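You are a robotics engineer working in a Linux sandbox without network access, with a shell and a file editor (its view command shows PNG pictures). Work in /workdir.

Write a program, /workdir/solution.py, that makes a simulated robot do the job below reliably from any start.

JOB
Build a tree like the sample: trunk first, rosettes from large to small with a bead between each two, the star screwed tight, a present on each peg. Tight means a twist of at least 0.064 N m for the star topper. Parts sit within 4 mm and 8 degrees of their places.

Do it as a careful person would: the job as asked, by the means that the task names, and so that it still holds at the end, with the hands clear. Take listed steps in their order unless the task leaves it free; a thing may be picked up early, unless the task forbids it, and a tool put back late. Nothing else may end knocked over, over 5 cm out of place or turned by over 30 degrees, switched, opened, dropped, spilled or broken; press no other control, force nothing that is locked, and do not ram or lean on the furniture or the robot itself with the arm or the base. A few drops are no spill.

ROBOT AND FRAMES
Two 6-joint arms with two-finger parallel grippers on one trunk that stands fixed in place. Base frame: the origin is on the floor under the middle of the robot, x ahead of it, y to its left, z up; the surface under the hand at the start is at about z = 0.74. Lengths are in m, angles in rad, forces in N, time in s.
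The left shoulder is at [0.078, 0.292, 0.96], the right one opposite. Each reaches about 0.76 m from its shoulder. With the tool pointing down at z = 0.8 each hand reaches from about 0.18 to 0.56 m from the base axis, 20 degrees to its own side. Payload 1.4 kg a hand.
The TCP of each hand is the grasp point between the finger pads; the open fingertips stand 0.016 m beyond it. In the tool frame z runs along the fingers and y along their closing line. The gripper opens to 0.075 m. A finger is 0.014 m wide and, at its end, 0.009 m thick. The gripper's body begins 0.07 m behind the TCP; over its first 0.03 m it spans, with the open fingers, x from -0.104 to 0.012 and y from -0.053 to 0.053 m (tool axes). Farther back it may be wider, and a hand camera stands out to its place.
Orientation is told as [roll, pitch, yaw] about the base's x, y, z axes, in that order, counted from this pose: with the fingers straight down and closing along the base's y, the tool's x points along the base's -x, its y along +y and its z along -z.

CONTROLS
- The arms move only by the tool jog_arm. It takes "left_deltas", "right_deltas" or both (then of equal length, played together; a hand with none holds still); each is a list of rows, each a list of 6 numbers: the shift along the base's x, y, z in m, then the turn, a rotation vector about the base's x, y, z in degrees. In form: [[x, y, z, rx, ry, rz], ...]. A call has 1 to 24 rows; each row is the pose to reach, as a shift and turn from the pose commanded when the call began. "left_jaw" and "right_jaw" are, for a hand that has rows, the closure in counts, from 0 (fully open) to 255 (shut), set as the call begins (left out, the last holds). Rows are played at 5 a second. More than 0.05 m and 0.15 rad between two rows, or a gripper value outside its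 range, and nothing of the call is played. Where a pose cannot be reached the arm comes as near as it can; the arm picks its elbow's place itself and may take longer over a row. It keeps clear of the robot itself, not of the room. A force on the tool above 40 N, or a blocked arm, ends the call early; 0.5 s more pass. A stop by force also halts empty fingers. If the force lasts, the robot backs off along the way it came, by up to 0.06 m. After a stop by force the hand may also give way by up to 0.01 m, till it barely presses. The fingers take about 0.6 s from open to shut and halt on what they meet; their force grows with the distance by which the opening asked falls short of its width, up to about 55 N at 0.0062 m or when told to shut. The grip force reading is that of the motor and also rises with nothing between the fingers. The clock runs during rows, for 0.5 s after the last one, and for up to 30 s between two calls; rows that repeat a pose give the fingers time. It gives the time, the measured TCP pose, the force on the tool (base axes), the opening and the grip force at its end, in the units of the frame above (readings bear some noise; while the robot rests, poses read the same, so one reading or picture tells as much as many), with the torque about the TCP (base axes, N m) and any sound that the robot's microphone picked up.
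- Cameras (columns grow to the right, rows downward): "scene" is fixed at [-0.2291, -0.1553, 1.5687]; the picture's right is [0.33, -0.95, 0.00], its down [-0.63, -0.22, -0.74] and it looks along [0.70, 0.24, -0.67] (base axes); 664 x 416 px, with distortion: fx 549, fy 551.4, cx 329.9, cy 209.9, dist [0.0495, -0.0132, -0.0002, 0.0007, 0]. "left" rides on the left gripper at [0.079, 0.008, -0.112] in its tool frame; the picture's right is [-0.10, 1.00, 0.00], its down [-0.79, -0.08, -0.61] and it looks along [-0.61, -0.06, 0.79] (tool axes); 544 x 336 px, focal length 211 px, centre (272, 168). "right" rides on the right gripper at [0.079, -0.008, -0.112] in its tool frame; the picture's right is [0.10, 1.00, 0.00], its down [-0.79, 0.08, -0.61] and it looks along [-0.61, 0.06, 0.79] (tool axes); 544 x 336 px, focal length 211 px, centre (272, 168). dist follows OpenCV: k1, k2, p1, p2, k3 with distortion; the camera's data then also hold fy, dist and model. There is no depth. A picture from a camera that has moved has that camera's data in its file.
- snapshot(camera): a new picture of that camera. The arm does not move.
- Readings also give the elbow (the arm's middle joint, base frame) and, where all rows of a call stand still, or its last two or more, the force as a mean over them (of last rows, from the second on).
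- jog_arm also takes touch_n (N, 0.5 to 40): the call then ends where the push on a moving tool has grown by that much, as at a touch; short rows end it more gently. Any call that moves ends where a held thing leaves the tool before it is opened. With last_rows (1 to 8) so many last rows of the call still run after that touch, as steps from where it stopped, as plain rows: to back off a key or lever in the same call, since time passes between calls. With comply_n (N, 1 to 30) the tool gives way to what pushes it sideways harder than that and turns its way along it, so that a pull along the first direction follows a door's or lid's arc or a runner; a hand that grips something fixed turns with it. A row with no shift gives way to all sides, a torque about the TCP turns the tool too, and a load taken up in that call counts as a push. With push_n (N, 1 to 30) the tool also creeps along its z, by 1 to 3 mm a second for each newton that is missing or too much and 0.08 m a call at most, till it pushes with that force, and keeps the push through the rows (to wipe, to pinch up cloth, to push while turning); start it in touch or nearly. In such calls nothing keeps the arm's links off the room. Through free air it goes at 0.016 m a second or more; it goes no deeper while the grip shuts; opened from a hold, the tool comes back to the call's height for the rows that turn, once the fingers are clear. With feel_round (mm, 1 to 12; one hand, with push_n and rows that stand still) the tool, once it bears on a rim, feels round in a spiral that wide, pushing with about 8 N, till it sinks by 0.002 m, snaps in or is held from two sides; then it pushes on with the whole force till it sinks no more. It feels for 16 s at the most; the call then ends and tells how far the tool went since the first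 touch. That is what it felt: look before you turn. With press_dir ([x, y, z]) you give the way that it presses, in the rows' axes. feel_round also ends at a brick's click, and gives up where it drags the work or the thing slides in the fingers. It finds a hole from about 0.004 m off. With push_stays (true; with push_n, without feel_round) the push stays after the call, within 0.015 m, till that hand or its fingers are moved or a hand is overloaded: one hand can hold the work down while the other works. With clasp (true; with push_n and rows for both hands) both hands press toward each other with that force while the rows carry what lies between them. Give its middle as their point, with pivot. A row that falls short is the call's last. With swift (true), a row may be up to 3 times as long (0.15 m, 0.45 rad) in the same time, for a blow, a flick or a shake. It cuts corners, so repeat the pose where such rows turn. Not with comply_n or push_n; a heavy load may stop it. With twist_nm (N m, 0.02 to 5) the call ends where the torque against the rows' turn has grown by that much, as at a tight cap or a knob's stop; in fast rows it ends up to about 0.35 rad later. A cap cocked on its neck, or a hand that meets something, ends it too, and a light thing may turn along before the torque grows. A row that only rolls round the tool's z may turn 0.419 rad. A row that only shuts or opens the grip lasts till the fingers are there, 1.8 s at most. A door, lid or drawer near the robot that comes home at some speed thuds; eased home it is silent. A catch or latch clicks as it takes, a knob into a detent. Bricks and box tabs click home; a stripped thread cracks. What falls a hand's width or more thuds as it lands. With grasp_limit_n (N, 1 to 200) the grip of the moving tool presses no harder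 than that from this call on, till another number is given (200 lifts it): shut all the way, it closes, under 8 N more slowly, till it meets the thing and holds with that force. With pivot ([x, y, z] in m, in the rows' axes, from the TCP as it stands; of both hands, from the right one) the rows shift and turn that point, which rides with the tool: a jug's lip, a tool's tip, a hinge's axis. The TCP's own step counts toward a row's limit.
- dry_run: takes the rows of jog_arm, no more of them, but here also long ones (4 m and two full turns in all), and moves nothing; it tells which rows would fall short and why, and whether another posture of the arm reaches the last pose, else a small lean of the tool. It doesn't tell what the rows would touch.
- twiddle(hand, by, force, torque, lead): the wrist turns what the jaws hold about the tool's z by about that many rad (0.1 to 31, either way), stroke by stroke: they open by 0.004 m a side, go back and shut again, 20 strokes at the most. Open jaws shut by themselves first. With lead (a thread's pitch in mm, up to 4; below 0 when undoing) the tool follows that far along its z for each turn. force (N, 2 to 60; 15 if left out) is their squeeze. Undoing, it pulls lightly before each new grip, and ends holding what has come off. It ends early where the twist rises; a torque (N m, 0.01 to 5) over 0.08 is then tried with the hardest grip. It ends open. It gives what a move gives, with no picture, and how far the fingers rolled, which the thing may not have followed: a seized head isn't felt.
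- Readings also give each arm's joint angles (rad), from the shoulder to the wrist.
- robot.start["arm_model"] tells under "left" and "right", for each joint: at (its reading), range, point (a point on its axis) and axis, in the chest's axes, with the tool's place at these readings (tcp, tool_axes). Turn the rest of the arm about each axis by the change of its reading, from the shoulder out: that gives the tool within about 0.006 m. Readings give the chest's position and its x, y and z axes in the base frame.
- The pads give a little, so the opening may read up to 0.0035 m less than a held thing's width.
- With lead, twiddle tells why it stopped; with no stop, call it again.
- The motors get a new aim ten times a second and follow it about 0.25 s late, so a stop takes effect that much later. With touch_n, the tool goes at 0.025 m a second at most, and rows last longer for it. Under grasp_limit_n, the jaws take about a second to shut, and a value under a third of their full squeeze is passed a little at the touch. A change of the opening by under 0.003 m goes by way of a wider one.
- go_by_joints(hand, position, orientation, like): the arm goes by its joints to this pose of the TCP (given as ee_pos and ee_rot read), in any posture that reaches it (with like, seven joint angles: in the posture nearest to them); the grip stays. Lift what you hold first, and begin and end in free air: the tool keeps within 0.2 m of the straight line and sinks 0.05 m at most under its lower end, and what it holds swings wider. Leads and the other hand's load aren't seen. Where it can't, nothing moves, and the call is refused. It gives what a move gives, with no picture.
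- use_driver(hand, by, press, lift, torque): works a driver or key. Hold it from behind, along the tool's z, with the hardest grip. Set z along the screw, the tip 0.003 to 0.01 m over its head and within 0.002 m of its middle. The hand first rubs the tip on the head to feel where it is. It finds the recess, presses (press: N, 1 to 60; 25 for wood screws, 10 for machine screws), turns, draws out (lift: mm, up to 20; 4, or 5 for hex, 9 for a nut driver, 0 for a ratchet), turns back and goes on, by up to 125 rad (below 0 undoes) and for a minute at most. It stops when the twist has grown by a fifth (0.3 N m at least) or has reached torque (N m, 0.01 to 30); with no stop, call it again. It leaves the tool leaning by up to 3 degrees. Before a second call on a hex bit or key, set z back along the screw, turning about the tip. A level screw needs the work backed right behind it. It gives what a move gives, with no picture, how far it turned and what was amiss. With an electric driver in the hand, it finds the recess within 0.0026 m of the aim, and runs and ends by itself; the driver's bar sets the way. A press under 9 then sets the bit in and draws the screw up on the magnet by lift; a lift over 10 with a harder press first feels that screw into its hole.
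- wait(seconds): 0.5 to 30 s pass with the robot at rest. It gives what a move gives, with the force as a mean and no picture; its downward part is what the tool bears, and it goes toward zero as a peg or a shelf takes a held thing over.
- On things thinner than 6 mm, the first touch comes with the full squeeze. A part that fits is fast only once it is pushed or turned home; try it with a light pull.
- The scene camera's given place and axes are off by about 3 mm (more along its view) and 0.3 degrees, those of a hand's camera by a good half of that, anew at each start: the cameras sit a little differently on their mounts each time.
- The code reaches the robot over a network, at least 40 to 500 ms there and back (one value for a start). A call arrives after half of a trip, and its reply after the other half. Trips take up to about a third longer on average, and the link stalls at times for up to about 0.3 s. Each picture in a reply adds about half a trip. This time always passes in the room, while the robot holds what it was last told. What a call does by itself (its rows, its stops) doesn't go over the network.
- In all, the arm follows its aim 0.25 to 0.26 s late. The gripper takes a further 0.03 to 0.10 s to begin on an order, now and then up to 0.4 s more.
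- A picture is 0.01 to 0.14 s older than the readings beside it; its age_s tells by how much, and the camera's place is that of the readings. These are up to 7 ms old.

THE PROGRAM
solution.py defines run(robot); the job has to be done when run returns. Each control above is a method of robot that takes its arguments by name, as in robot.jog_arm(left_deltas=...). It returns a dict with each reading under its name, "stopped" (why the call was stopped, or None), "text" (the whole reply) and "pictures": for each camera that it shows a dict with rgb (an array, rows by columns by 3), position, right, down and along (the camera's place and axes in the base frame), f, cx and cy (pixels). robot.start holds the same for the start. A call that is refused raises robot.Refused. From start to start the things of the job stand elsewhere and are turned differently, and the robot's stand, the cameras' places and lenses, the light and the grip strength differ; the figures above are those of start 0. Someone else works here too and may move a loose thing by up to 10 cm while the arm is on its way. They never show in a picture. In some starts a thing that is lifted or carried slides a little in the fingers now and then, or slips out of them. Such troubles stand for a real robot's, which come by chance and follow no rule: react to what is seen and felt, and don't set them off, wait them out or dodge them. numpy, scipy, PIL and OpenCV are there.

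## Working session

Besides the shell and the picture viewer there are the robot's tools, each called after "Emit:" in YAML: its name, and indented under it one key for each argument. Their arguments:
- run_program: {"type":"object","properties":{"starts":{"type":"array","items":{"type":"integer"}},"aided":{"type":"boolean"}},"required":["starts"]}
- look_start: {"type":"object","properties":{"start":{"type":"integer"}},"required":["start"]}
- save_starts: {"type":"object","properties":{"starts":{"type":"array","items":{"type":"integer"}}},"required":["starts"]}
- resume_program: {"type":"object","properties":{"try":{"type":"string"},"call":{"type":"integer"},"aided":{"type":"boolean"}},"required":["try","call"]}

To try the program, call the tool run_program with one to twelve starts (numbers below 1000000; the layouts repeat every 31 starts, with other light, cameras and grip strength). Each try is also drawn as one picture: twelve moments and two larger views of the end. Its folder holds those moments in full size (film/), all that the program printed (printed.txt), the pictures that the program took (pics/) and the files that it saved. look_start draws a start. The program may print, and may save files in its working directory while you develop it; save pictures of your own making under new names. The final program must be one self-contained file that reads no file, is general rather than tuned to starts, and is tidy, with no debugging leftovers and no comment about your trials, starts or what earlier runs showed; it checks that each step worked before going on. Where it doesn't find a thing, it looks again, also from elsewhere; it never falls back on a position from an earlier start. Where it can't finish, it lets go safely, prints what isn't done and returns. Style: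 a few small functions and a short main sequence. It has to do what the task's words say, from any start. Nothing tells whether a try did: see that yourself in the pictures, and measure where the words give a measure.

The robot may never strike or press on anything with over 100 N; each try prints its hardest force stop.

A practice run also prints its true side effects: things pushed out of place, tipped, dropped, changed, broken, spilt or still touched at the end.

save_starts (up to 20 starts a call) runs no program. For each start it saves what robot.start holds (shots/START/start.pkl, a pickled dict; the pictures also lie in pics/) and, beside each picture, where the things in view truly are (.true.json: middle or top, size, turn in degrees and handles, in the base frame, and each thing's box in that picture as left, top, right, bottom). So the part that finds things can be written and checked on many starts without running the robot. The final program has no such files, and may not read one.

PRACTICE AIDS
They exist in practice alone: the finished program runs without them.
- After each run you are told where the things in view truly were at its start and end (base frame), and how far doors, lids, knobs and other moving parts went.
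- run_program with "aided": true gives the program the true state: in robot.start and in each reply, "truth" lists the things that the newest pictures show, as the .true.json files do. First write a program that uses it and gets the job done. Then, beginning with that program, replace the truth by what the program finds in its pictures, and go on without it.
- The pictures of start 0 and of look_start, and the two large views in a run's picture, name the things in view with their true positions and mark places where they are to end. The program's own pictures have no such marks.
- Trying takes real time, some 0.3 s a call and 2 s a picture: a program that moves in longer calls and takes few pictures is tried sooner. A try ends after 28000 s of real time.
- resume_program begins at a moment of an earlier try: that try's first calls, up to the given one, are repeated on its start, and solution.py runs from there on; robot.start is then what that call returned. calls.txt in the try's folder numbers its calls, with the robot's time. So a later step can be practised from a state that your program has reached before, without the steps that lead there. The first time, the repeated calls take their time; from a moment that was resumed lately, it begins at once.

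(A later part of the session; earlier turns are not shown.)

View /tmp/s.png

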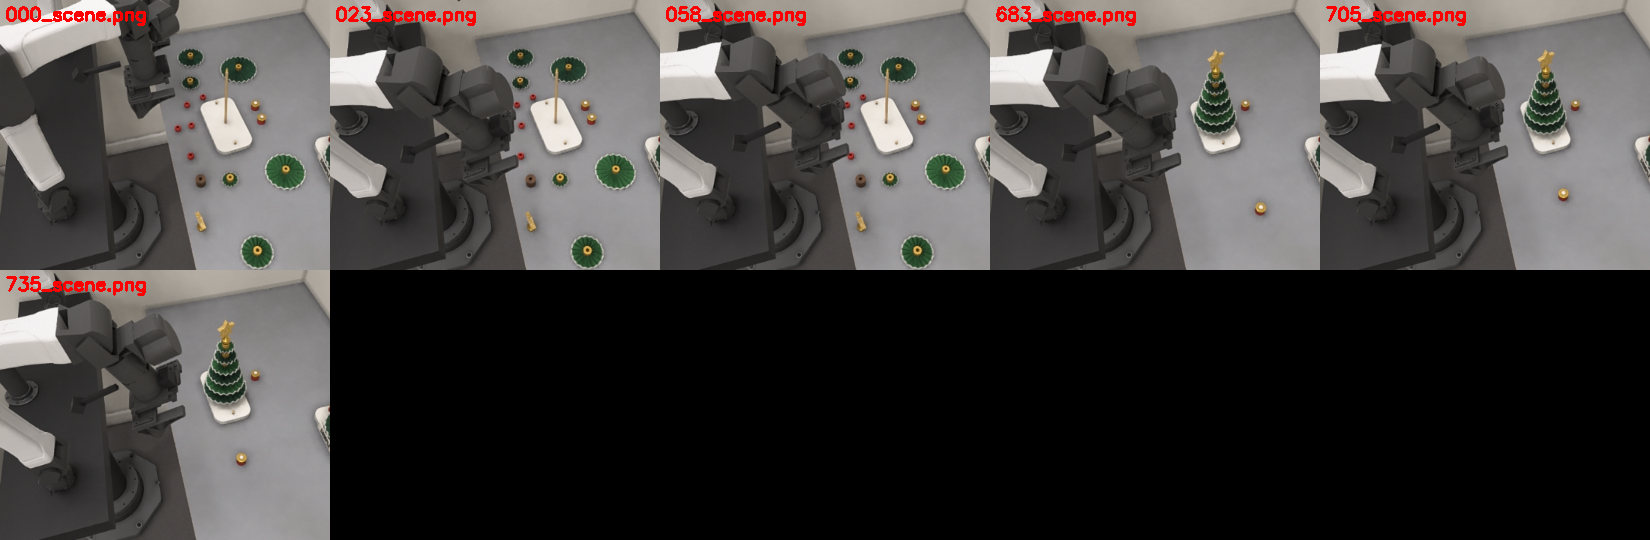

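Emit:
run_program:
  starts: [1024,1025,1026,1027,1028,1029,1030,1031,1032,1033,1034,1035]

```text
start 1024: the program ran to its end; ended at 1389 s after 740 calls; force stops 0; side effects: none; picture: runs/039_start1024/film.png
truly, at the start (base frame, m): tree stand middle [0.537, -0.09, 0.868], turned -100.0 degrees; tree trunk middle [0.395, -0.264, 0.754], turned -90.0 degrees; paper rosette middle [0.71, 0.141, 0.749], turned -98.0 degrees; spacer bead middle [0.376, 0.08, 0.748], turned -101.0 degrees; paper rosette middle [0.65, -0.32, 0.749], turned -106.0 degrees; spacer bead middle [0.466, 0.059, 0.748], turned -101.0 degrees; paper rosette middle [0.516, 0.299, 0.749], turned -110.0 degrees; spacer bead middle [0.39, -0.017, 0.748], turned -50.0 degrees; paper rosette middle [0.556, -0.479, 0.749], turned -79.0 degrees; spacer bead middle [0.402, -0.074, 0.748], turned 64.0 degrees; paper rosette middle [0.508, 0.145, 0.749], turned -5.0 degrees; spacer bead middle [0.387, -0.206, 0.748], turned -100.0 degrees; paper rosette middle [0.514, -0.304, 0.749], turned -106.0 degrees; round present middle [0.671, -0.058, 0.755], turned -82.0 degrees; round present middle [0.651, -0.118, 0.755], turned -81.0 degrees; star topper middle [0.416, -0.365, 0.774], turned -173.0 degrees
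truly, at the end (base frame, m): tree stand middle [0.532, -0.085, 0.868], turned -99.0 degrees; tree trunk middle [0.533, -0.085, 0.774], turned -88.0 degrees; paper rosette middle [0.533, -0.085, 0.797], turned -122.0 degrees; spacer bead middle [0.533, -0.084, 0.919], turned -135.0 degrees; paper rosette middle [0.533, -0.084, 0.832], turned -88.0 degrees; paper rosette middle [0.533, -0.084, 0.867], turned -153.0 degrees; spacer bead middle [0.533, -0.084, 0.815], turned -67.0 degrees; paper rosette middle [0.533, -0.085, 0.902], turned -43.0 degrees; paper rosette middle [0.533, -0.084, 0.936], turned -31.0 degrees; spacer bead middle [0.533, -0.085, 0.954], turned -90.0 degrees; paper rosette middle [0.533, -0.085, 0.971], turned -73.0 degrees; round present middle [0.547, 0.002, 0.775], turned -155.0 degrees; round present middle [0.518, -0.171, 0.775], turned -41.0 degrees; star topper middle [0.532, -0.085, 1.019], turned -156.0 degrees
The tree is built.

start 1025: the program ran to its end; ended at 1124 s after 636 calls; force stops 0; side effects: none; picture: runs/039_start1025/film.png
truly, at the start (base frame, m): tree stand middle [0.527, -0.008, 0.868], turned 90.0 degrees; tree trunk middle [0.409, -0.168, 0.754], turned 168.0 degrees; paper rosette middle [0.695, 0.213, 0.749], turned -112.0 degrees; spacer bead middle [0.458, 0.149, 0.748], turned 141.0 degrees; paper rosette middle [0.644, -0.217, 0.749], turned -98.0 degrees; spacer bead middle [0.402, 0.086, 0.748], turned -9.0 degrees; paper rosette middle [0.423, 0.361, 0.749], turned -94.0 degrees; spacer bead middle [0.413, 0.022, 0.748], turned -38.0 degrees; paper rosette middle [0.623, -0.358, 0.749], turned -67.0 degrees; spacer bead middle [0.372, -0.032, 0.748], turned -89.0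 degrees; paper rosette middle [0.533, 0.238, 0.749], turned -102.0 degrees; spacer bead middle [0.415, -0.121, 0.748], turned -81.0 degrees; paper rosette middle [0.485, -0.161, 0.749], turned -84.0 degrees; round present middle [0.697, 0.066, 0.755], turned 78.0 degrees; round present middle [0.659, -0.104, 0.755], turned -114.0 degrees; star topper middle [0.406, -0.259, 0.774], turned -28.0 degrees
truly, at the end (base frame, m): tree stand middle [0.523, -0.005, 0.868], turned 87.0 degrees; tree trunk middle [0.523, -0.005, 0.774], turned 176.0 degrees; paper rosette middle [0.524, -0.005, 0.797], turned -136.0 degrees; paper rosette middle [0.523, -0.005, 0.832], turned -84.0 degrees; paper rosette middle [0.523, -0.005, 0.867], turned -149.0 degrees; spacer bead middle [0.524, -0.005, 0.815], turned -37.0 degrees; paper rosette middle [0.523, -0.005, 0.902], turned -38.0 degrees; paper rosette middle [0.523, -0.005, 0.936], turned -131.0 degrees; spacer bead middle [0.523, -0.005, 0.849], turned -60.0 degrees; paper rosette middle [0.523, -0.005, 0.971], turned -80.0 degrees; round present middle [0.528, 0.083, 0.775], turned 18.0 degrees; round present middle [0.518, -0.092, 0.775], turned -47.0 degrees; star topper middle [0.523, -0.005, 1.019], turned 29.0 degrees
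The tree is built.

start 1026: the program ran to its end; ended at 1242 s after 702 calls; force stops 0; side effects: none; picture: runs/039_start1026/film.png
truly, at the start (base frame, m): tree stand middle [0.512, 0.064, 0.868], turned -89.0 degrees; tree trunk middle [0.404, -0.089, 0.754], turned -60.0 degrees; paper rosette middle [0.693, 0.281, 0.749], turned -89.0 degrees; spacer bead middle [0.389, 0.191, 0.748], turned -88.0 degrees; paper rosette middle [0.606, -0.146, 0.749], turned -93.0 degrees; spacer bead middle [0.491, 0.226, 0.748], turned -88.0 degrees; paper rosette middle [0.458, 0.427, 0.749], turned -72.0 degrees; spacer bead middle [0.395, 0.119, 0.748], turned -102.0 degrees; paper rosette middle [0.614, -0.283, 0.749], turned 74.0 degrees; spacer bead middle [0.387, 0.071, 0.748], turned -96.0 degrees; paper rosette middle [0.554, 0.289, 0.749], turned -91.0 degrees; spacer bead middle [0.392, -0.014, 0.748], turned -105.0 degrees; paper rosette middle [0.5, -0.135, 0.749], turned -90.0 degrees; round present middle [0.56, 0.211, 0.755], turned -121.0 degrees; round present middle [0.614, -0.016, 0.755], turned -42.0 degrees; star topper middle [0.427, -0.157, 0.774], turned -23.0 degrees
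truly, at the end (base frame, m): tree stand middle [0.504, 0.064, 0.868], turned -97.0 degrees; tree trunk middle [0.504, 0.064, 0.774], turned -59.0 degrees; paper rosette middle [0.504, 0.064, 0.797], turned -107.0 degrees; paper rosette middle [0.504, 0.064, 0.832], turned -83.0 degrees; spacer bead middle [0.504, 0.064, 0.815], turned -103.0 degrees; paper rosette middle [0.504, 0.064, 0.867], turned -125.0 degrees; paper rosette middle [0.504, 0.064, 0.902], turned 100.0 degrees; paper rosette middle [0.504, 0.063, 0.936], turned -125.0 degrees; paper rosette middle [0.504, 0.064, 0.971], turned -171.0 degrees; round present middle [0.514, 0.151, 0.775], turned 165.0 degrees; round present middle [0.493, -0.023, 0.775], turned 3.0 degrees; star topper middle [0.504, 0.064, 1.019], turned -36.0 degrees; elf thigh middle [0.427, -0.595, 0.758], turned -90.0 degrees
The tree is built.

start 1027: the program ran to its end; ended at 1184 s after 688 calls; force stops 0; side effects: none; picture: runs/039_start1027/film.png
truly, at the start (base frame, m): tree stand middle [0.465, -0.079, 0.868], turned -83.0 degrees; tree trunk middle [0.343, -0.229, 0.754], turned -97.0 degrees; paper rosette middle [0.652, 0.093, 0.749], turned -56.0 degrees; spacer bead middle [0.407, 0.131, 0.748], turned -90.0 degrees; paper rosette middle [0.605, -0.324, 0.749], turned -104.0 degrees; spacer bead middle [0.358, 0.02, 0.748], turned -61.0 degrees; paper rosette middle [0.476, 0.283, 0.749], turned 129.0 degrees; spacer bead middle [0.362, -0.076, 0.748], turned -87.0 degrees; paper rosette middle [0.379, -0.397, 0.749], turned -120.0 degrees; spacer bead middle [0.355, -0.034, 0.748], turned -67.0 degrees; paper rosette middle [0.485, 0.151, 0.749], turned 73.0 degrees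; spacer bead middle [0.337, -0.148, 0.748], turned -90.0 degrees; paper rosette middle [0.468, -0.244, 0.749], turned -86.0 degrees; round present middle [0.584, -0.058, 0.755], turned -115.0 degrees; round present middle [0.601, -0.193, 0.755], turned -17.0 degrees; star topper middle [0.403, -0.516, 0.774], turned 53.0 degrees
truly, at the end (base frame, m): tree stand middle [0.462, -0.077, 0.868], turned -86.0 degrees; tree trunk middle [0.462, -0.077, 0.774], turned -69.0 degrees; paper rosette middle [0.462, -0.078, 0.797], turned -76.0 degrees; spacer bead middle [0.462, -0.077, 0.954], turned -113.0 degrees; paper rosette middle [0.462, -0.077, 0.832], turned -86.0 degrees; spacer bead middle [0.462, -0.078, 0.919], turned -75.0 degrees; paper rosette middle [0.462, -0.077, 0.867], turned 84.0 degrees; spacer bead middle [0.462, -0.078, 0.849], turned -69.0 degrees; paper rosette middle [0.462, -0.077, 0.902], turned -85.0 degrees; spacer bead middle [0.462, -0.077, 0.815], turned -68.0 degrees; paper rosette middle [0.462, -0.077, 0.936], turned 47.0 degrees; paper rosette middle [0.462, -0.077, 0.971], turned -68.0 degrees; round present middle [0.456, 0.01, 0.775], turned -117.0 degrees; round present middle [0.467, -0.164, 0.775], turned 60.0 degrees; star topper middle [0.462, -0.077, 1.019], turned 26.0 degrees
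Trouble: the bead is not where it was.
The tree is built.

start 1028: the program ran to its end; ended at 1609 s after 914 calls; force stops 0; side effects: none; picture: runs/039_start1028/film.png
truly, at the start (base frame, m): tree stand middle [0.612, 0.012, 0.868], turned -86.0 degrees; tree trunk middle [0.499, -0.105, 0.754], turned -95.0 degrees; paper rosette middle [0.706, 0.245, 0.749], turned -105.0 degrees; spacer bead middle [0.482, 0.154, 0.748], turned 16.0 degrees; paper rosette middle [0.723, -0.218, 0.749], turned -67.0 degrees; spacer bead middle [0.486, 0.084, 0.748], turned -90.0 degrees; paper rosette middle [0.521, 0.372, 0.749], turned -147.0 degrees; spacer bead middle [0.505, -0.04, 0.748], turned -180.0 degrees; paper rosette middle [0.561, -0.317, 0.749], turned -113.0 degrees; spacer bead middle [0.466, 0.036, 0.748], turned -102.0 degrees; paper rosette middle [0.5, 0.245, 0.749], turned -89.0 degrees; spacer bead middle [0.432, -0.052, 0.748], turned -86.0 degrees; paper rosette middle [0.474, -0.186, 0.749], turned -112.0 degrees; round present middle [0.722, 0.055, 0.755], turned -88.0 degrees; round present middle [0.729, -0.005, 0.755], turned -100.0 degrees; star topper middle [0.447, -0.359, 0.774], turned 51.0 degrees
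truly, at the end (base frame, m): tree stand middle [0.593, 0.007, 0.868], turned -101.0 degrees; paper rosette middle [0.593, 0.007, 0.797], turned -146.0 degrees; paper rosette middle [0.593, 0.007, 0.832], turned -55.0 degrees; spacer bead middle [0.593, 0.007, 0.919], turned -99.0 degrees; paper rosette middle [0.593, 0.007, 0.867], turned 160.0 degrees; paper rosette middle [0.593, 0.007, 0.902], turned -67.0 degrees; spacer bead middle [0.593, 0.007, 0.954], turned -112.0 degrees; paper rosette middle [0.593, 0.007, 0.936], turned -124.0 degrees; paper rosette middle [0.593, 0.007, 0.971], turned -110.0 degrees; round present middle [0.787, 0.019, 0.755], turned -87.0 degrees; round present middle [0.576, -0.079, 0.775], turned -68.0 degrees; star topper middle [0.593, 0.007, 1.019], turned 14.0 degrees
Trouble: the present is not where it was.
Trouble: the star does not show on the rod.
Trouble: no hand can get at the part.
Trouble: no hand can get at the part.
Trouble: no hand can get at the part.
Trouble: no hand can get at the part.
Trouble: no hand can get at the part.
Trouble: no hand can get at the part.
Trouble: no hand can get at the part.
Trouble: no hand can get at the part.
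Trouble: no hand can get at the part.
Trouble: no hand can get at the part.
Not done: the second present

start 1029: the program ran to its end; ended at 1407 s after 696 calls; force stops 0; side effects: none; picture: runs/039_start1029/film.png
truly, at the start (base frame, m): tree stand middle [0.56, -0.106, 0.868], turned -91.0 degrees; tree trunk middle [0.46, -0.215, 0.754], turned -77.0 degrees; paper rosette middle [0.721, 0.103, 0.749], turned -96.0 degrees; spacer bead middle [0.461, -0.018, 0.748], turned -72.0 degrees; paper rosette middle [0.625, -0.305, 0.749], turned -90.0 degrees; spacer bead middle [0.456, -0.115, 0.748], turned -84.0 degrees; paper rosette middle [0.518, 0.265, 0.749], turned -110.0 degrees; spacer bead middle [0.399, -0.002, 0.748], turned 45.0 degrees; paper rosette middle [0.44, -0.405, 0.749], turned -73.0 degrees; spacer bead middle [0.397, -0.076, 0.748], turned -85.0 degrees; paper rosette middle [0.474, 0.079, 0.749], turned 163.0 degrees; spacer bead middle [0.406, -0.24, 0.748], turned -67.0 degrees; paper rosette middle [0.477, -0.295, 0.749], turned -105.0 degrees; round present middle [0.574, 0.056, 0.755], turned -86.0 degrees; round present middle [0.674, -0.08, 0.755], turned 131.0 degrees; star topper middle [0.629, -0.427, 0.774], turned -61.0 degrees
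truly, at the end (base frame, m): tree stand middle [0.556, -0.102, 0.868], turned -91.0 degrees; tree trunk middle [0.557, -0.103, 0.774], turned -68.0 degrees; paper rosette middle [0.557, -0.103, 0.797], turned -116.0 degrees; spacer bead middle [0.557, -0.102, 0.919], turned -93.0 degrees; paper rosette middle [0.557, -0.102, 0.832], turned -69.0 degrees; paper rosette middle [0.557, -0.102, 0.867], turned -150.0 degrees; spacer bead middle [0.557, -0.103, 0.815], turned 33.0 degrees; paper rosette middle [0.557, -0.102, 0.902], turned -45.0 degrees; paper rosette middle [0.557, -0.102, 0.936], turned 142.0 degrees; spacer bead middle [0.557, -0.102, 0.954], turned -53.0 degrees; paper rosette middle [0.557, -0.102, 0.971], turned -89.0 degrees; round present middle [0.558, -0.015, 0.775], turned -146.0 degrees; round present middle [0.555, -0.19, 0.775], turned 166.0 degrees; star topper middle [0.556, -0.102, 1.019], turned 21.0 degrees
The tree is built.

start 1030: the program ran to its end; ended at 1519 s after 708 calls; force stops 0; side effects: none; picture: runs/039_start1030/film.png
truly, at the start (base frame, m): tree stand middle [0.468, 0.079, 0.868], turned -89.0 degrees; tree trunk middle [0.367, -0.138, 0.754], turned -59.0 degrees; paper rosette middle [0.638, 0.249, 0.749], turned -106.0 degrees; spacer bead middle [0.327, 0.229, 0.748], turned -76.0 degrees; paper rosette middle [0.573, -0.118, 0.749], turned -83.0 degrees; spacer bead middle [0.369, 0.171, 0.748], turned -45.0 degrees; paper rosette middle [0.519, 0.417, 0.749], turned -13.0 degrees; spacer bead middle [0.371, 0.115, 0.748], turned -94.0 degrees; paper rosette middle [0.504, -0.323, 0.749], turned -88.0 degrees; spacer bead middle [0.338, 0.021, 0.748], turned -88.0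 degrees; paper rosette middle [0.477, 0.263, 0.749], turned -87.0 degrees; spacer bead middle [0.332, -0.068, 0.748], turned -78.0 degrees; paper rosette middle [0.441, -0.098, 0.749], turned -81.0 degrees; round present middle [0.572, 0.117, 0.755], turned -54.0 degrees; round present middle [0.652, 0.127, 0.755], turned 53.0 degrees; star topper middle [0.352, -0.297, 0.774], turned -22.0 degrees
truly, at the end (base frame, m): tree stand middle [0.461, 0.081, 0.868], turned -93.0 degrees; paper rosette middle [0.462, 0.081, 0.797], turned -144.0 degrees; paper rosette middle [0.461, 0.081, 0.832], turned -73.0 degrees; paper rosette middle [0.461, 0.081, 0.867], turned -56.0 degrees; paper rosette middle [0.461, 0.081, 0.902], turned -30.0 degrees; paper rosette middle [0.461, 0.081, 0.936], turned -115.0 degrees; spacer bead middle [0.461, 0.081, 0.954], turned -56.0 degrees; paper rosette middle [0.462, 0.081, 0.971], turned -67.0 degrees; round present middle [0.457, -0.006, 0.775], turned 58.0 degrees; round present middle [0.465, 0.168, 0.775], turned -8.0 degrees; star topper middle [0.461, 0.081, 1.019], turned 39.0 degrees; elf hand middle [0.46, -0.614, 0.758], turned -150.0 degrees
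Trouble: the rosette is not where it was.
The tree is built.

start 1031: the program ran to its end; ended at 1192 s after 677 calls; force stops 0; side effects: none; picture: runs/039_start1031/film.png
truly, at the start (base frame, m): tree stand middle [0.519, -0.103, 0.868], turned -90.0 degrees; tree trunk middle [0.406, -0.237, 0.754], turned 120.0 degrees; paper rosette middle [0.644, 0.149, 0.749], turned -87.0 degrees; spacer bead middle [0.414, 0.054, 0.748], turned -92.0 degrees; paper rosette middle [0.653, -0.3, 0.749], turned -86.0 degrees; spacer bead middle [0.487, 0.044, 0.748], turned -71.0 degrees; paper rosette middle [0.442, 0.285, 0.749], turned -25.0 degrees; spacer bead middle [0.397, -0.051, 0.748], turned 18.0 degrees; paper rosette middle [0.503, -0.479, 0.749], turned -117.0 degrees; spacer bead middle [0.382, -0.13, 0.748], turned -102.0 degrees; paper rosette middle [0.454, 0.129, 0.749], turned -73.0 degrees; spacer bead middle [0.428, -0.107, 0.748], turned -85.0 degrees; paper rosette middle [0.544, -0.275, 0.749], turned -94.0 degrees; round present middle [0.648, -0.04, 0.755], turned 151.0 degrees; round present middle [0.637, -0.142, 0.755], turned -115.0 degrees; star topper middle [0.639, -0.444, 0.774], turned 142.0 degrees
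truly, at the end (base frame, m): tree stand middle [0.517, -0.1, 0.868], turned -93.0 degrees; tree trunk middle [0.517, -0.1, 0.774], turned 132.0 degrees; paper rosette middle [0.517, -0.1, 0.797], turned -113.0 degrees; paper rosette middle [0.517, -0.1, 0.832], turned -66.0 degrees; spacer bead middle [0.518, -0.101, 0.954], turned -82.0 degrees; paper rosette middle [0.517, -0.1, 0.867], turned -67.0 degrees; paper rosette middle [0.517, -0.1, 0.902], turned -76.0 degrees; paper rosette middle [0.517, -0.1, 0.937], turned -97.0 degrees; spacer bead middle [0.518, -0.1, 0.919], turned -93.0 degrees; paper rosette middle [0.517, -0.1, 0.972], turned -77.0 degrees; round present middle [0.522, -0.012, 0.775], turned 107.0 degrees; round present middle [0.512, -0.187, 0.775], turned -102.0 degrees; star topper middle [0.517, -0.1, 1.019], turned -160.0 degrees
The tree is built.

start 1032: the program ran to its end; ended at 1436 s after 674 calls; force stops 0; side effects: none; picture: runs/039_start1032/film.png
truly, at the start (base frame, m): tree stand middle [0.535, 0.015, 0.868], turned -90.0 degrees; tree trunk middle [0.414, -0.157, 0.754], turned -91.0 degrees; paper rosette middle [0.692, 0.234, 0.749], turned -87.0 degrees; spacer bead middle [0.431, 0.142, 0.748], turned -83.0 degrees; paper rosette middle [0.643, -0.248, 0.749], turned -83.0 degrees; spacer bead middle [0.402, 0.088, 0.748], turned -143.0 degrees; paper rosette middle [0.621, 0.419, 0.749], turned -142.0 degrees; spacer bead middle [0.438, 0.042, 0.748], turned -61.0 degrees; paper rosette middle [0.563, -0.389, 0.749], turned -76.0 degrees; spacer bead middle [0.435, -0.01, 0.748], turned -67.0 degrees; paper rosette middle [0.43, 0.224, 0.749], turned 151.0 degrees; spacer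 bead middle [0.401, -0.056, 0.748], turned -64.0 degrees; paper rosette middle [0.498, -0.143, 0.749], turned 157.0 degrees; round present middle [0.559, 0.181, 0.755], turned -95.0 degrees; round present middle [0.662, 0.069, 0.755], turned -153.0 degrees; star topper middle [0.521, -0.263, 0.774], turned -2.0 degrees
truly, at the end (base frame, m): tree stand middle [0.538, 0.023, 0.868], turned -93.0 degrees; tree trunk middle [0.538, 0.023, 0.774], turned -58.0 degrees; paper rosette middle [0.539, 0.022, 0.797], turned -104.0 degrees; paper rosette middle [0.539, 0.023, 0.832], turned -26.0 degrees; paper rosette middle [0.539, 0.022, 0.867], turned 169.0 degrees; paper rosette middle [0.539, 0.022, 0.902], turned -36.0 degrees; paper rosette middle [0.539, 0.022, 0.936], turned 124.0 degrees; paper rosette middle [0.539, 0.022, 0.971], turned 170.0 degrees; round present middle [0.544, 0.111, 0.775], turned -167.0 degrees; round present middle [0.533, -0.065, 0.775], turned -63.0 degrees; star topper middle [0.538, 0.023, 1.019], turned 30.0 degrees
The tree is built.

start 1033: the program ran to its end; ended at 1424 s after 668 calls; force stops 0; side effects: none; picture: runs/039_start1033/film.png
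truly, at the start (base frame, m): tree stand middle [0.41, -0.07, 0.868], turned -91.0 degrees; tree trunk middle [0.305, -0.304, 0.754], turned -86.0 degrees; paper rosette middle [0.602, 0.131, 0.749], turned -96.0 degrees; spacer bead middle [0.337, 0.114, 0.748], turned -66.0 degrees; paper rosette middle [0.529, -0.3, 0.749], turned -80.0 degrees; spacer bead middle [0.288, 0.011, 0.748], turned -107.0 degrees; paper rosette middle [0.421, 0.285, 0.749], turned -113.0 degrees; spacer bead middle [0.285, -0.039, 0.748], turned 44.0 degrees; paper rosette middle [0.52, -0.465, 0.749], turned -97.0 degrees; spacer bead middle [0.285, -0.1, 0.748], turned -82.0 degrees; paper rosette middle [0.442, 0.106, 0.749], turned -100.0 degrees; spacer bead middle [0.318, -0.189, 0.748], turned -78.0 degrees; paper rosette middle [0.39, -0.253, 0.749], turned -122.0 degrees; round present middle [0.582, -0.077, 0.755], turned -55.0 degrees; round present middle [0.557, -0.176, 0.755], turned -98.0 degrees; star topper middle [0.319, -0.364, 0.774], turned -110.0 degrees
truly, at the end (base frame, m): tree stand middle [0.403, -0.067, 0.868], turned -94.0 degrees; tree trunk middle [0.403, -0.067, 0.774], turned 8.0 degrees; paper rosette middle [0.403, -0.066, 0.797], turned -118.0 degrees; spacer bead middle [0.404, -0.067, 0.849], turned -83.0 degrees; paper rosette middle [0.404, -0.067, 0.832], turned -38.0 degrees; paper rosette middle [0.404, -0.066, 0.867], turned -162.0 degrees; paper rosette middle [0.404, -0.066, 0.902], turned -38.0 degrees; spacer bead middle [0.404, -0.067, 0.815], turned -73.0 degrees; paper rosette middle [0.404, -0.066, 0.936], turned -119.0 degrees; spacer bead middle [0.404, -0.067, 0.954], turned -111.0 degrees; paper rosette middle [0.403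, -0.067, 0.971], turned -100.0 degrees; round present middle [0.41, 0.021, 0.775], turned -109.0 degrees; round present middle [0.397, -0.154, 0.775], turned -29.0 degrees; star topper middle [0.403, -0.067, 1.019], turned -150.0 degrees
The tree is built.

start 1034: the program ran to its end; ended at 1368 s after 637 calls; force stops 0; side effects: none; picture: runs/039_start1034/film.png
truly, at the start (base frame, m): tree stand middle [0.505, -0.12, 0.868], turned -89.0 degrees; tree trunk middle [0.349, -0.268, 0.754], turned -115.0 degrees; paper rosette middle [0.579, 0.093, 0.749], turned -78.0 degrees; spacer bead middle [0.33, 0.041, 0.748], turned -90.0 degrees; paper rosette middle [0.607, -0.321, 0.749], turned -101.0 degrees; spacer bead middle [0.407, -0.017, 0.748], turned -119.0 degrees; paper rosette middle [0.458, 0.267, 0.749], turned -103.0 degrees; spacer bead middle [0.409, -0.126, 0.748], turned -90.0 degrees; paper rosette middle [0.411, -0.399, 0.749], turned 13.0 degrees; spacer bead middle [0.339, -0.046, 0.748], turned -126.0 degrees; paper rosette middle [0.438, 0.086, 0.749], turned -78.0 degrees; spacer bead middle [0.345, -0.141, 0.748], turned -91.0 degrees; paper rosette middle [0.439, -0.289, 0.749], turned -68.0 degrees; round present middle [0.672, -0.108, 0.755], turned 20.0 degrees; round present middle [0.607, -0.053, 0.755], turned -121.0 degrees; star topper middle [0.566, -0.47, 0.774], turned 57.0 degrees
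truly, at the end (base frame, m): tree stand middle [0.501, -0.117, 0.868], turned -92.0 degrees; tree trunk middle [0.502, -0.117, 0.774], turned -104.0 degrees; paper rosette middle [0.502, -0.118, 0.797], turned -112.0 degrees; spacer bead middle [0.502, -0.118, 0.919], turned -125.0 degrees; paper rosette middle [0.502, -0.117, 0.832], turned -86.0 degrees; spacer bead middle [0.502, -0.117, 0.815], turned -138.0 degrees; paper rosette middle [0.502, -0.117, 0.867], turned -148.0 degrees; spacer bead middle [0.502, -0.117, 0.849], turned -95.0 degrees; paper rosette middle [0.502, -0.117, 0.902], turned 42.0 degrees; paper rosette middle [0.502, -0.117, 0.936], turned -106.0 degrees; spacer bead middle [0.502, -0.117, 0.954], turned -138.0 degrees; paper rosette middle [0.502, -0.117, 0.971], turned -50.0 degrees; round present middle [0.498, -0.205, 0.775], turned 54.0 degrees; round present middle [0.505, -0.03, 0.775], turned -145.0 degrees; star topper middle [0.501, -0.117, 1.019], turned 18.0 degrees
The tree is built.

start 1035: the program ran to its end; ended at 1375 s after 715 calls; force stops 0; side effects: none; picture: runs/039_start1035/film.png
truly, at the start (base frame, m): tree stand middle [0.47, 0.075, 0.868], turned -84.0 degrees; tree trunk middle [0.345, -0.103, 0.754], turned -126.0 degrees; paper rosette middle [0.696, 0.235, 0.749], turned -107.0 degrees; spacer bead middle [0.36, 0.198, 0.748], turned -21.0 degrees; paper rosette middle [0.569, -0.145, 0.749], turned -96.0 degrees; spacer bead middle [0.365, 0.147, 0.748], turned -92.0 degrees; paper rosette middle [0.486, 0.48, 0.749], turned -39.0 degrees; spacer bead middle [0.359, 0.079, 0.748], turned 110.0 degrees; paper rosette middle [0.374, -0.231, 0.749], turned -63.0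 degrees; spacer bead middle [0.343, 0.027, 0.748], turned -76.0 degrees; paper rosette middle [0.434, 0.306, 0.749], turned -82.0 degrees; spacer bead middle [0.348, -0.021, 0.748], turned -96.0 degrees; paper rosette middle [0.408, -0.098, 0.749], turned -179.0 degrees; round present middle [0.54, 0.227, 0.755], turned -114.0 degrees; round present middle [0.595, -0.001, 0.755], turned -94.0 degrees; star topper middle [0.344, -0.368, 0.774], turned 7.0 degrees
truly, at the end (base frame, m): tree stand middle [0.484, 0.087, 0.868], turned -99.0 degrees; tree trunk middle [0.484, 0.087, 0.774], turned -130.0 degrees; paper rosette middle [0.485, 0.086, 0.797], turned -135.0 degrees; spacer bead middle [0.485, 0.087, 0.815], turned -39.0 degrees; paper rosette middle [0.484, 0.087, 0.832], turned -85.0 degrees; spacer bead middle [0.484, 0.087, 0.849], turned -130.0 degrees; paper rosette middle [0.484, 0.086, 0.867], turned -110.0 degrees; paper rosette middle [0.484, 0.086, 0.902], turned -48.0 degrees; paper rosette middle [0.484, 0.086, 0.936], turned -126.0 degrees; paper rosette middle [0.484, 0.086, 0.971], turned -174.0 degrees; round present middle [0.497, 0.173, 0.775], turned -156.0 degrees; round present middle [0.471, 0.0, 0.775], turned -47.0 degrees; star topper middle [0.484, 0.087, 1.019], turned 117.0 degrees; elf hand middle [0.46, -0.614, 0.758], turned -150.0 degrees
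Trouble: the star does not show on the rod.
The tree is built.
```

View /workdir/runs/039_start1028/film.png

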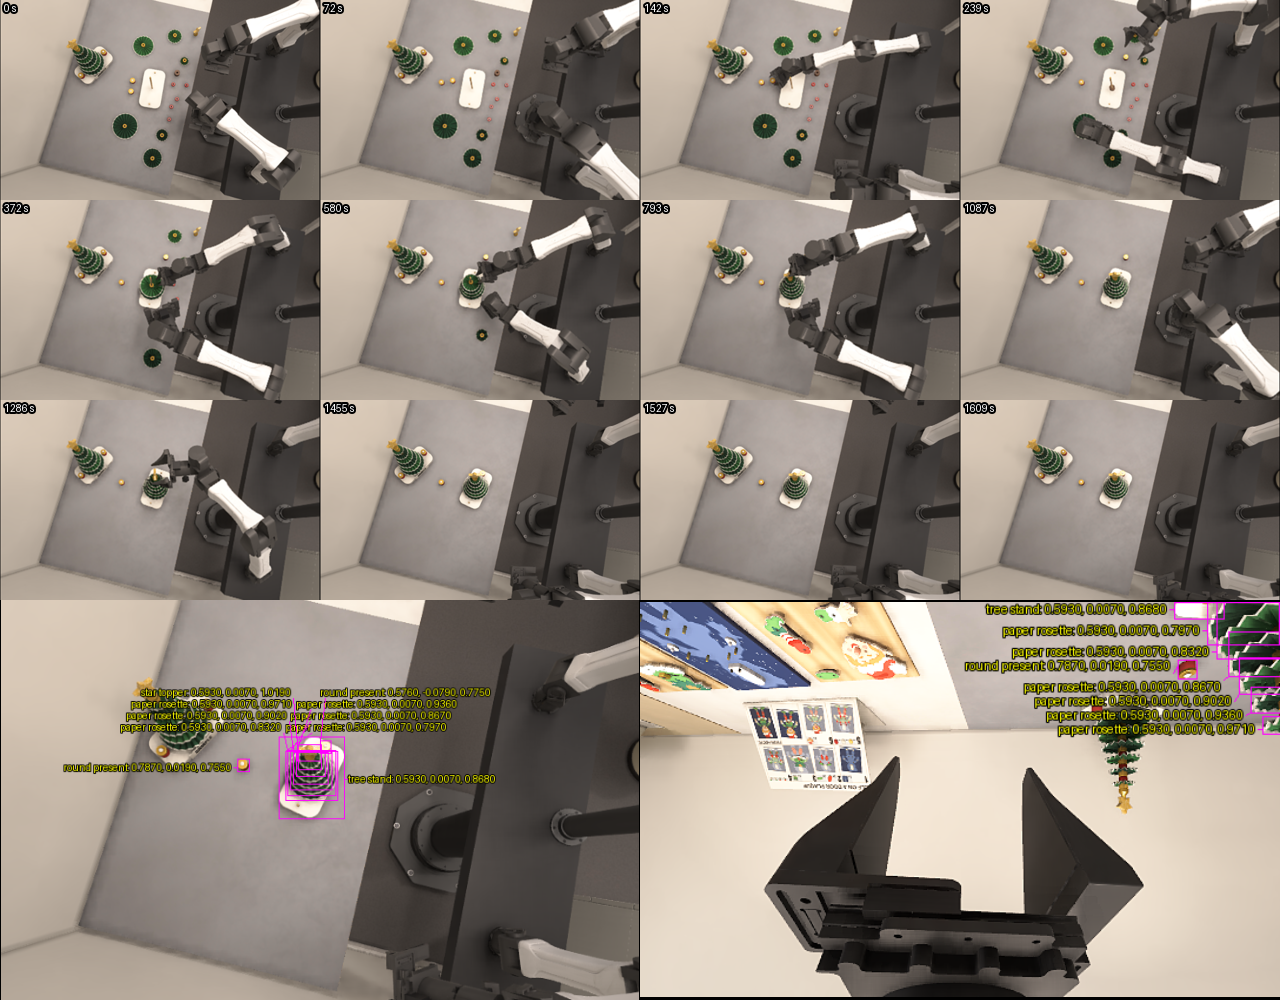

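```bash
cd /workdir; ls runs/039_start1028/pics/*.png | sed 's/.*\///' | sort -n | head -40 | tr '\n' ' '; echo; ls runs/039_start1028/pics/*scene.png | sed 's/.*\///' | sort -n | tr '\n' ' '; echo; ls runs/039_start1035/pics/*scene.png | sed 's/.*\///' | sort -n | tr '\n' ' '; grep -n "^def \|^class \|    def " solution.py | awk -F'[:(]' '{printf "%s:%s |", $1,$2}' | sed 's/    def //g; s/def //g'
```

```text
000_left.png 000_right.png 000_scene.png 003_left.png 007_right.png 011_left.png 014_right.png 018_left.png 021_right.png 022_scene.png 026_left.png 029_left.png 033_left.png 037_left.png 040_right.png 044_left.png 047_right.png 051_left.png 054_right.png 055_scene.png 059_right.png 062_right.png 066_right.png 070_right.png 085_right.png 094_left.png 098_left.png 109_left.png 110_right.png 123_left.png 127_left.png 130_left.png 141_left.png 142_right.png 154_left.png 157_left.png 161_left.png 170_left.png 171_right.png 183_left.png 
000_scene.png 022_scene.png 055_scene.png 640_scene.png 762_scene.png 809_scene.png 828_scene.png 847_scene.png 866_scene.png 885_scene.png 904_scene.png 923_scene.png 942_scene.png 961_scene.png 
000_scene.png 023_scene.png 587_scene.png 702_scene.png 52:unit |56:cross |60:turn |64:turn_vector |68:heading |72:bearing |76:wrap |80:at_height |85:class Pose |90:aimed |96:upright |100:yaw |104:tilt |107:world |110:local |113:shifted |116:turned |120:carrying |123:seen_from |126:toward |129:steps_to |135:arm_base |139:radial |144:posture |167:paced |176:hand_spheres |188:arm_spheres |194:gaps_to_columns |202:class Calibration |206:__init__ |209:set |218:true |224:reading |230:posture |234:room |237:spheres |240:correct |249:class Space |258:gap |272:route |291:    gaps |301:    clear |320:class Picture |323:__init__ |341:colour |349:project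 |355:rays |361:on_plane |365:scale |369:shows |374:sample |382:class Shape |389:lathe |394:star_arm |400:fingertip |419:bare_rod |428:outline |450:find_edges |469:class Fit |474:fit_shape |484:moved |508:search_shape |520:match |535:locate |540:triangulate |554:class Thing |560:height |564:middle |567:matches |572:class Sighting |579:foot |583:blobs |593:spot_parts |610:group_sightings |614:company |625:middle_of |630:sharpened |642:guess_wrist_offsets |649:agreement |659:spot_fingertips |668:adjust |676:misses |691:rosette_radius |704:star_pose |708:fits |711:best |721:find_standing |731:find_parts |744:evidence |750:upright_line |754:find_pattern |762:find_tree |769:stand_from_pegs |771:search |779:find_stand |789:class Trouble |793:class Hands |796:__init__ |801:read |805:pose |808:aim |811:opening |814:spheres |817:snap |822:play |840:move |845:rest |849:trust_reading |853:settle |868:set_fingers |874:class Bench |877:__init__ |882:tree |886:stack_top |889:peg |894:free_pegs |898:shift_stand |903:whole_tree |907:tree_before |912:columns |930:things |933:all_found |937:may_be_loose |946:sightings |949:calibrate |965:update |994:class Grasp |1006:opening |1009:pose |1015:hover |1021:class Hold |1033:tilt |1037:lean_on_table |1042:shape |1045:tool_for |1052:spheres |1061:class Job |1062:__init__ |1068:holds |1073:space |1079:troubles_at |1083:ease |1088:go |1099:side_pose |1104:park |1111:make_room |1116:look_from |1120:looks |1128:survey |1139:tilt_at_rod |1145:grasps |1170:best_grasp |1175:in_reach |1179:look_poses |1186:close_look |1200:pick |1218:back_off |1225:take |1248:part_from |1254:let_go |1262:find_grip |1271:gap_to_leave |1278:free_spot |1297:set_down |1311:put_back |1316:watch |1334:offset_from |1348:foot |1351:line_up |1369:sink |1385:enter |1395:onto_rod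 |1407:thread |1422:shows_seated |1431:check_seat |1436:settle_doubt |1448:peg_heading |1453:    merit |1459:fit_on_peg |1477:swing |1484:start_star |1496:at_star |1502:find_star |1512:press_home |1521:stroke |1543:screw_star |1566:parts |1569:fetch |1573:gets_hidden |1580:bring_forward |1587:stack |1598:pick_present |1605:give_present |1618:recover |1630:attempt |1643:withdraw |1650:run |
```

```bash
cd /workdir; python3 - <<'E'
import glob,cv2,numpy as np
names=['022_scene','026_left','029_left','033_left','037_left','055_scene']
ims=[]
for n in names:
    im=cv2.resize(cv2.imread(f'runs/039_start1028/pics/{n}.png'),(544,336))
    cv2.putText(im,n,(5,20),0,0.6,(0,0,255),2); ims.append(im)
cv2.imwrite('/tmp/s.png',np.vstack([np.hstack(ims[i:i+3]) for i in range(0,len(ims),3)]))
E
sed -n 1,50p solution.py; sed -n 130,318p solution.py
```

```text
"""Builds the paper tree: trunk, rosettes and beads on the rod, the star on top, presents on the pegs.

The first pictures map the table and show how the hands truly lie. Each part is then looked at closely, taken,
lined up over its pin by both hands' cameras, guided down and looked at in its place. After any trouble the
table is mapped anew and the step is tried again.
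"""
import functools
import itertools
from dataclasses import dataclass

import cv2
import numpy as np
from scipy.optimize import least_squares
from scipy.spatial.transform import Rotation

# The work, in metres. Heights of the stand count from the floor, those of parts from their foot.
TABLE, DECK, SHOULDER_OF_ROD, ROD_TOP = 0.740, 0.760, 0.9825, 0.9955
PEG_OFFSET, PEG_HEIGHT, STAR_MIDDLE = 0.088, 0.010, 0.043
ROSETTE_RADII, PAPER_RIM, PAPER_TOP = (0.070, 0.061, 0.052, 0.043, 0.034, 0.026), 0.006, 0.010
RADII = {"trunk": 0.015, "bead": 0.011, "rosette": 0.0105, "present": 0.014, "star": 0.025}
HEIGHTS = {"trunk": 0.028, "bead": 0.016, "rosette": 0.019, "present": 0.030, "star": 0.069}
GRIP_HEIGHTS = {"trunk": 0.009, "bead": 0.003, "rosette": 0.012, "present": 0.014, "star": 0.035}
# The patch of colour by which a part shows from afar: the height at which it seems to lie, and its area.
PATCH_HEIGHTS = {"trunk": 0.014, "bead": 0.008, "rosette": 0.014, "present": -0.004, "star": 0.035}
PATCH_AREAS = {"trunk": 10e-4, "bead": 3.7e-4, "rosette": 3.8e-4, "present": 3.1e-4, "star": 13e-4}
# The parts as (kind, radius), in the order of building.
TREE = [("trunk", RADII["trunk"]),
        *[part for radius in ROSETTE_RADII for part in (("rosette", radius), ("bead", RADII["bead"]))][:-1],
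        ("star", RADII["star"])]
PARTS = TREE + [("present", RADII["present"])] * 2
# The wall to the left: its distance from the stand, and the room that is assumed until the stand is found.
WALL_FROM_STAND, NEAREST_WALL = 0.505, 0.385

# The robot. Points on the hand are given in the tool's axes.
SIDES = ("left", "right")
OTHER = {"left": "right", "right": "left"}
OUTWARD = {"left": 1, "right": -1}
UP = np.array([0.0, 0.0, 1.0])
TOOL_DOWN = np.diag([-1.0, 1.0, -1.0])
UPPER_ARM, FOREARM, FOREARM_BEND, WRIST_DROP = 0.264, 0.2522, 0.2402, 0.0740
WRIST, WRIST_RANGE = np.array([-0.044, 0.0, -0.166]), np.array([1.536, 1.536, 2.059])
PAD_CORNER = np.array([0.0042, 0.0, 0.016])
CAMERA = np.array([0.079, 0.0, -0.112])
FULL_OPENING, GRIP_FORCE, GRIP_DEPTH, HOVER = 0.075, 15, 0.002, 0.013
# Shifts (up, back, aside) by which a hand may leave a pose or come to it.
STEPS_BACK = ((.05, 0, 0), (.12, 0, 0), (.02, .06, 0), (.07, .06, 0), (.03, .12, 0), (.14, .10, 0),
              (.03, .02, .025), (.03, .02, -.025), (.04, .08, .04), (.04, .08, -.04))


# Geometry and the arms
        w = turn_vector(goal.R @ self.R.T)
        n = int(max(1, np.ceil(np.linalg.norm(goal.p - self.p) / shift), np.ceil(np.linalg.norm(w) / angle)))
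        return [Pose(self.p + (goal.p - self.p) * k / n, turn(w * k / n) @ self.R) for k in range(1, n + 1)]


def arm_base(side):
    return np.array([0.06, 0.3 * OUTWARD[side], 0.96])


def radial(side, point):
    """The heading from an arm's first joint to a point."""
    return bearing(point - arm_base(side))


def posture(side, pose, offsets=np.zeros(3)):
    """Points and axes of the six joints for a tool pose, and the room (m) left to the nearest limit.

    `offsets` is how far the wrist's joints truly stand from their readings."""
    base, wrist, along = arm_base(side), pose.world(WRIST), pose.R[:, 2]
    out = unit(at_height(wrist - base, 0))
    across = cross(UP, out)
    ahead = unit(cross(along, across))
    shoulder, bend = base + 0.02 * out, wrist + WRIST_DROP * cross(ahead, across)
    span = bend - shoulder
    length = np.linalg.norm(span)
    opening = np.arccos(np.clip((UPPER_ARM ** 2 + length ** 2 - FOREARM ** 2) / (2 * UPPER_ARM * length), -1, 1))
    rise = np.arctan2(span[2], span @ out) + opening
    elbow = shoulder + UPPER_ARM * (np.cos(rise) * out + np.sin(rise) * UP)
    slope = np.arctan2((bend - elbow)[2], (bend - elbow) @ out) - FOREARM_BEND
    pitch = slope - np.arctan2(ahead[2], ahead @ out) + np.pi / 2
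    roll = np.arctan2(pose.R[:, 1] @ ahead, -pose.R[:, 0] @ ahead)
    angles = min(*(WRIST_RANGE - np.abs([pitch, np.arcsin(along @ across), roll] - offsets)), 3.0 - rise)
    room = min(UPPER_ARM + FOREARM - length, length - 0.10, 0.15 * angles, (wrist - base) @ out - 0.08)
    points = np.array([base, shoulder, elbow, bend, wrist, wrist])
    return points, np.array([UP, across, across, across, ahead, along]), room


def paced(side, start, goal, depth=4):
    """Splits a step where it bends or straightens a nearly straight elbow, which the readings follow only slowly."""
    slack = [UPPER_ARM + FOREARM - np.linalg.norm(np.subtract(*posture(side, end)[0][[1, 3]])) for end in (start, goal)]
    if depth == 0 or np.ptp(slack) < 15 * max(min(slack), 0.005) ** 2:
        return [goal]
    middle = start.toward(goal, 0.5)
    return paced(side, start, middle, depth - 1) + paced(side, middle, goal, depth - 1)


def hand_spheres(side, opening):
    """Spheres (x, y, z, radius) in the tool's axes; the first six are the ends of the fingers."""
    finger = [(-.001, .002, .011, .005), (-.004, .005, -.004, .009), (-.008, .007, -.030, .015),
              (-.004, .007, -.056, .016), (-.034, .007, -.048, .017), (-.062, .007, -.060, .016),
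              (-.089, .008, -.062, .016)]
    fingers = [(x, s * (y + opening / 2), z, r) for x, y, z, r in finger for s in (-1, 1)]
    body = [(x, y, -.084, .017) for x in (-.090, -.068, -.046, -.023, -.001) for y in (-.035, -.012, .012, .035)]
    motor = [(-.044, 0, z, .034) for z in (-.12, -.15, -.18)]
    camera = [(.084, .008 * OUTWARD[side], -.119, .018), (.050, 0, -.130, .012), (.020, 0, -.140, .012)]
    return np.array(fingers + body + motor + camera)


def arm_spheres(side, joints, axes, pose, opening):
    local = hand_spheres(side, opening)
    links = np.vstack([np.linspace(joints[2], joints[3], 7), joints[4] + 0.055 * axes[4]])
    return np.vstack([np.c_[pose.world(local[:, :3]), local[:, 3]], np.c_[links, np.full(len(links), 0.04)]])


def gaps_to_columns(spheres, columns):
    """For each sphere, the gap to the nearest upright cylinder (x, y, radius, top)."""
    sideways = np.linalg.norm(spheres[:, None, :2] - columns[:, :2], axis=2) - columns[:, 2]
    above = spheres[:, 2:3] - columns[:, 3]
    inside = np.minimum(np.maximum(sideways, above), 0)
    return (np.hypot(np.maximum(sideways, 0), np.maximum(above, 0)) + inside).min(1) - spheres[:, 3]


class Calibration:
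    """How a hand and a camera truly lie: six joint offsets, a shift of the arm, and the camera's seat."""
    SPREAD = np.r_[np.radians([.5, .6, .6, 2.2, 2.2, 2.2]), [.004] * 3, .0015, .0015, .003, np.radians([.25] * 3)]

    def __init__(self, name):
        self.name, self.values, self.shift = name, np.zeros(15), np.zeros(3)

    def set(self, values, pictures):
        self.values, self.shift = values, np.zeros(3)
        if self.name in SIDES:
            rest = Pose.aimed(arm_base(self.name) + [0.24, 0, 0], 0, 0)
            self.shift = values[6:9] + rest.p - self.true(rest).p
        for picture in pictures:
            if picture.name == self.name:
                self.correct(picture)

    def true(self, read):
        points, axes, _ = posture(self.name, read)
        for point, axis, offset in zip(points[::-1], axes[::-1], self.values[5::-1]):
            read = read.turned(axis * offset, point)
        return read.shifted(self.shift)

    def reading(self, true):
        read = true
        for _ in range(3):
            read = read.carrying(true.seen_from(self.true(read)))
        return read

    def posture(self, true):
        points, axes, room = posture(self.name, true.shifted(-self.shift), self.values[3:6])
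        return points + self.shift, axes, room

    def room(self, true):
        return self.posture(true)[2]

    def spheres(self, true, opening):
        return arm_spheres(self.name, *self.posture(true)[:2], true, opening)

    def correct(self, picture):
        picture.pose = picture.read.carrying(Pose(self.values[9:12], turn(self.values[12:])))
        if self.name in SIDES:
            picture.tool = self.true(picture.read_tool)
            picture.pose = picture.tool.carrying(picture.pose.seen_from(picture.read_tool))
        return picture


@dataclass
class Space:
    """What one arm has to keep clear of, and what its hand is like meanwhile."""
    arm: Calibration
    columns: np.ndarray
    opening: float
    load: np.ndarray = None
    other_arm: np.ndarray = None
    least_room: float = 0.004

    def gap(self, pose):
        """The least gap round the arm at a pose; far below zero where it can't get there."""
        joints, axes, room = self.arm.posture(pose)
        if room < self.least_room:
            return room - 0.1
        spheres = arm_spheres(self.arm.name, joints, axes, pose, self.opening)
        least = (spheres[6:, 2] - spheres[6:, 3]).min() - TABLE
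        if self.load is not None:
            spheres = np.vstack([spheres, np.c_[pose.world(self.load[:, :3]), self.load[:, 3]]])
        if self.other_arm is not None:
            apart = np.linalg.norm(spheres[:, None, :3] - self.other_arm[:, :3], axis=2)
            least = min(least, (apart - spheres[:, 3:] - self.other_arm[:, 3]).min() - 0.03)
        return min(least, gaps_to_columns(spheres, self.columns).min())

    def route(self, start, goal):
        """The shortest way by at most two via poses that widens its margin as it leaves its ends."""
        base, sign = arm_base(self.arm.name), OUTWARD[self.arm.name]
        if self.gap(start) < 0:
            for aside, up in itertools.product((0, -.02, .02, -.04, .04), np.arange(0.01, 0.1, 0.01)):
                lifted = start.shifted(UP * up + start.R[:, 1] * aside)
                way = self.gap(lifted) > 0.002 and self.route(lifted, goal)
                if way:
                    return [lifted, *way]
        vias = [end.shifted(UP * up - heading(end.yaw) * back + end.R[:, 1] * aside) for end in (start, goal)
                for up, back, aside in STEPS_BACK]
        vias += [Pose.aimed(at_height(base + radius * heading(sign * yaw), z), sign * yaw, np.clip(goal.tilt, 25, 50))
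                 for yaw in range(-60, 31, 15) for radius in (.31, .38, .46) for z in (.88, .97, 1.07)]
        nodes = [start, goal, *vias]
        ends = [(end.p, max(self.gap(end), 0)) for end in (start, goal)]
        lengths = np.array([[np.linalg.norm(a.p - b.p) + 0.15 * np.linalg.norm(a.R - b.R) for b in nodes]
                            for a in nodes])

        @functools.cache
        def gaps(a, b):
            """Along a leg: the gap that there is and the one that is wanted."""
            found = [(1.0, 0.0)]
            for pose in nodes[a].steps_to(nodes[b], 0.02, 0.1)[:-1 if b == 1 else None]:
                found.append((self.gap(pose), min(0.035, *(gap + 0.2 * np.linalg.norm(pose.p - p) for p, gap in ends))))
                if found[-1][0] < -0.006:
                    break
            return found

        @functools.cache
        def clear(leg, share, allowance):
            return all(gap >= share * wanted - allowance for gap, wanted in gaps(*leg))

        inner = [k for k in range(2, len(nodes)) if self.gap(nodes[k]) > 0.005]
        ways = [(0, *via, 1) for count in range(3) for via in itertools.permutations(inner, count)]
        ways.sort(key=lambda way: lengths[way[:-1], way[1:]].sum() + 0.05 * len(way))
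        for margin, way in itertools.product(((0.85, 0.0003), (0.55, 0.001), (0.3, 0.0015), (0.2, 0.006)), ways):
            if all(clear(leg, *margin) for leg in (way[:2], way[-2:], way[1:3]) if len(leg) == 2):
                return [nodes[k] for k in way[1:]]
        return None


# Pictures and the outlines of parts

# Hue range (degrees) and least saturation of each material, in log ratios of red, green and blue.
COLOURS = {"red": (-15, 22, 0.40), "brown": (22, 50, 0.17), "wood": (48, 76, 0.17),
           "gold": (62, 92, 0.40), "brass": (52, 92, 0.22), "green": (112, 178, 0.22)}
```

View /tmp/s.png

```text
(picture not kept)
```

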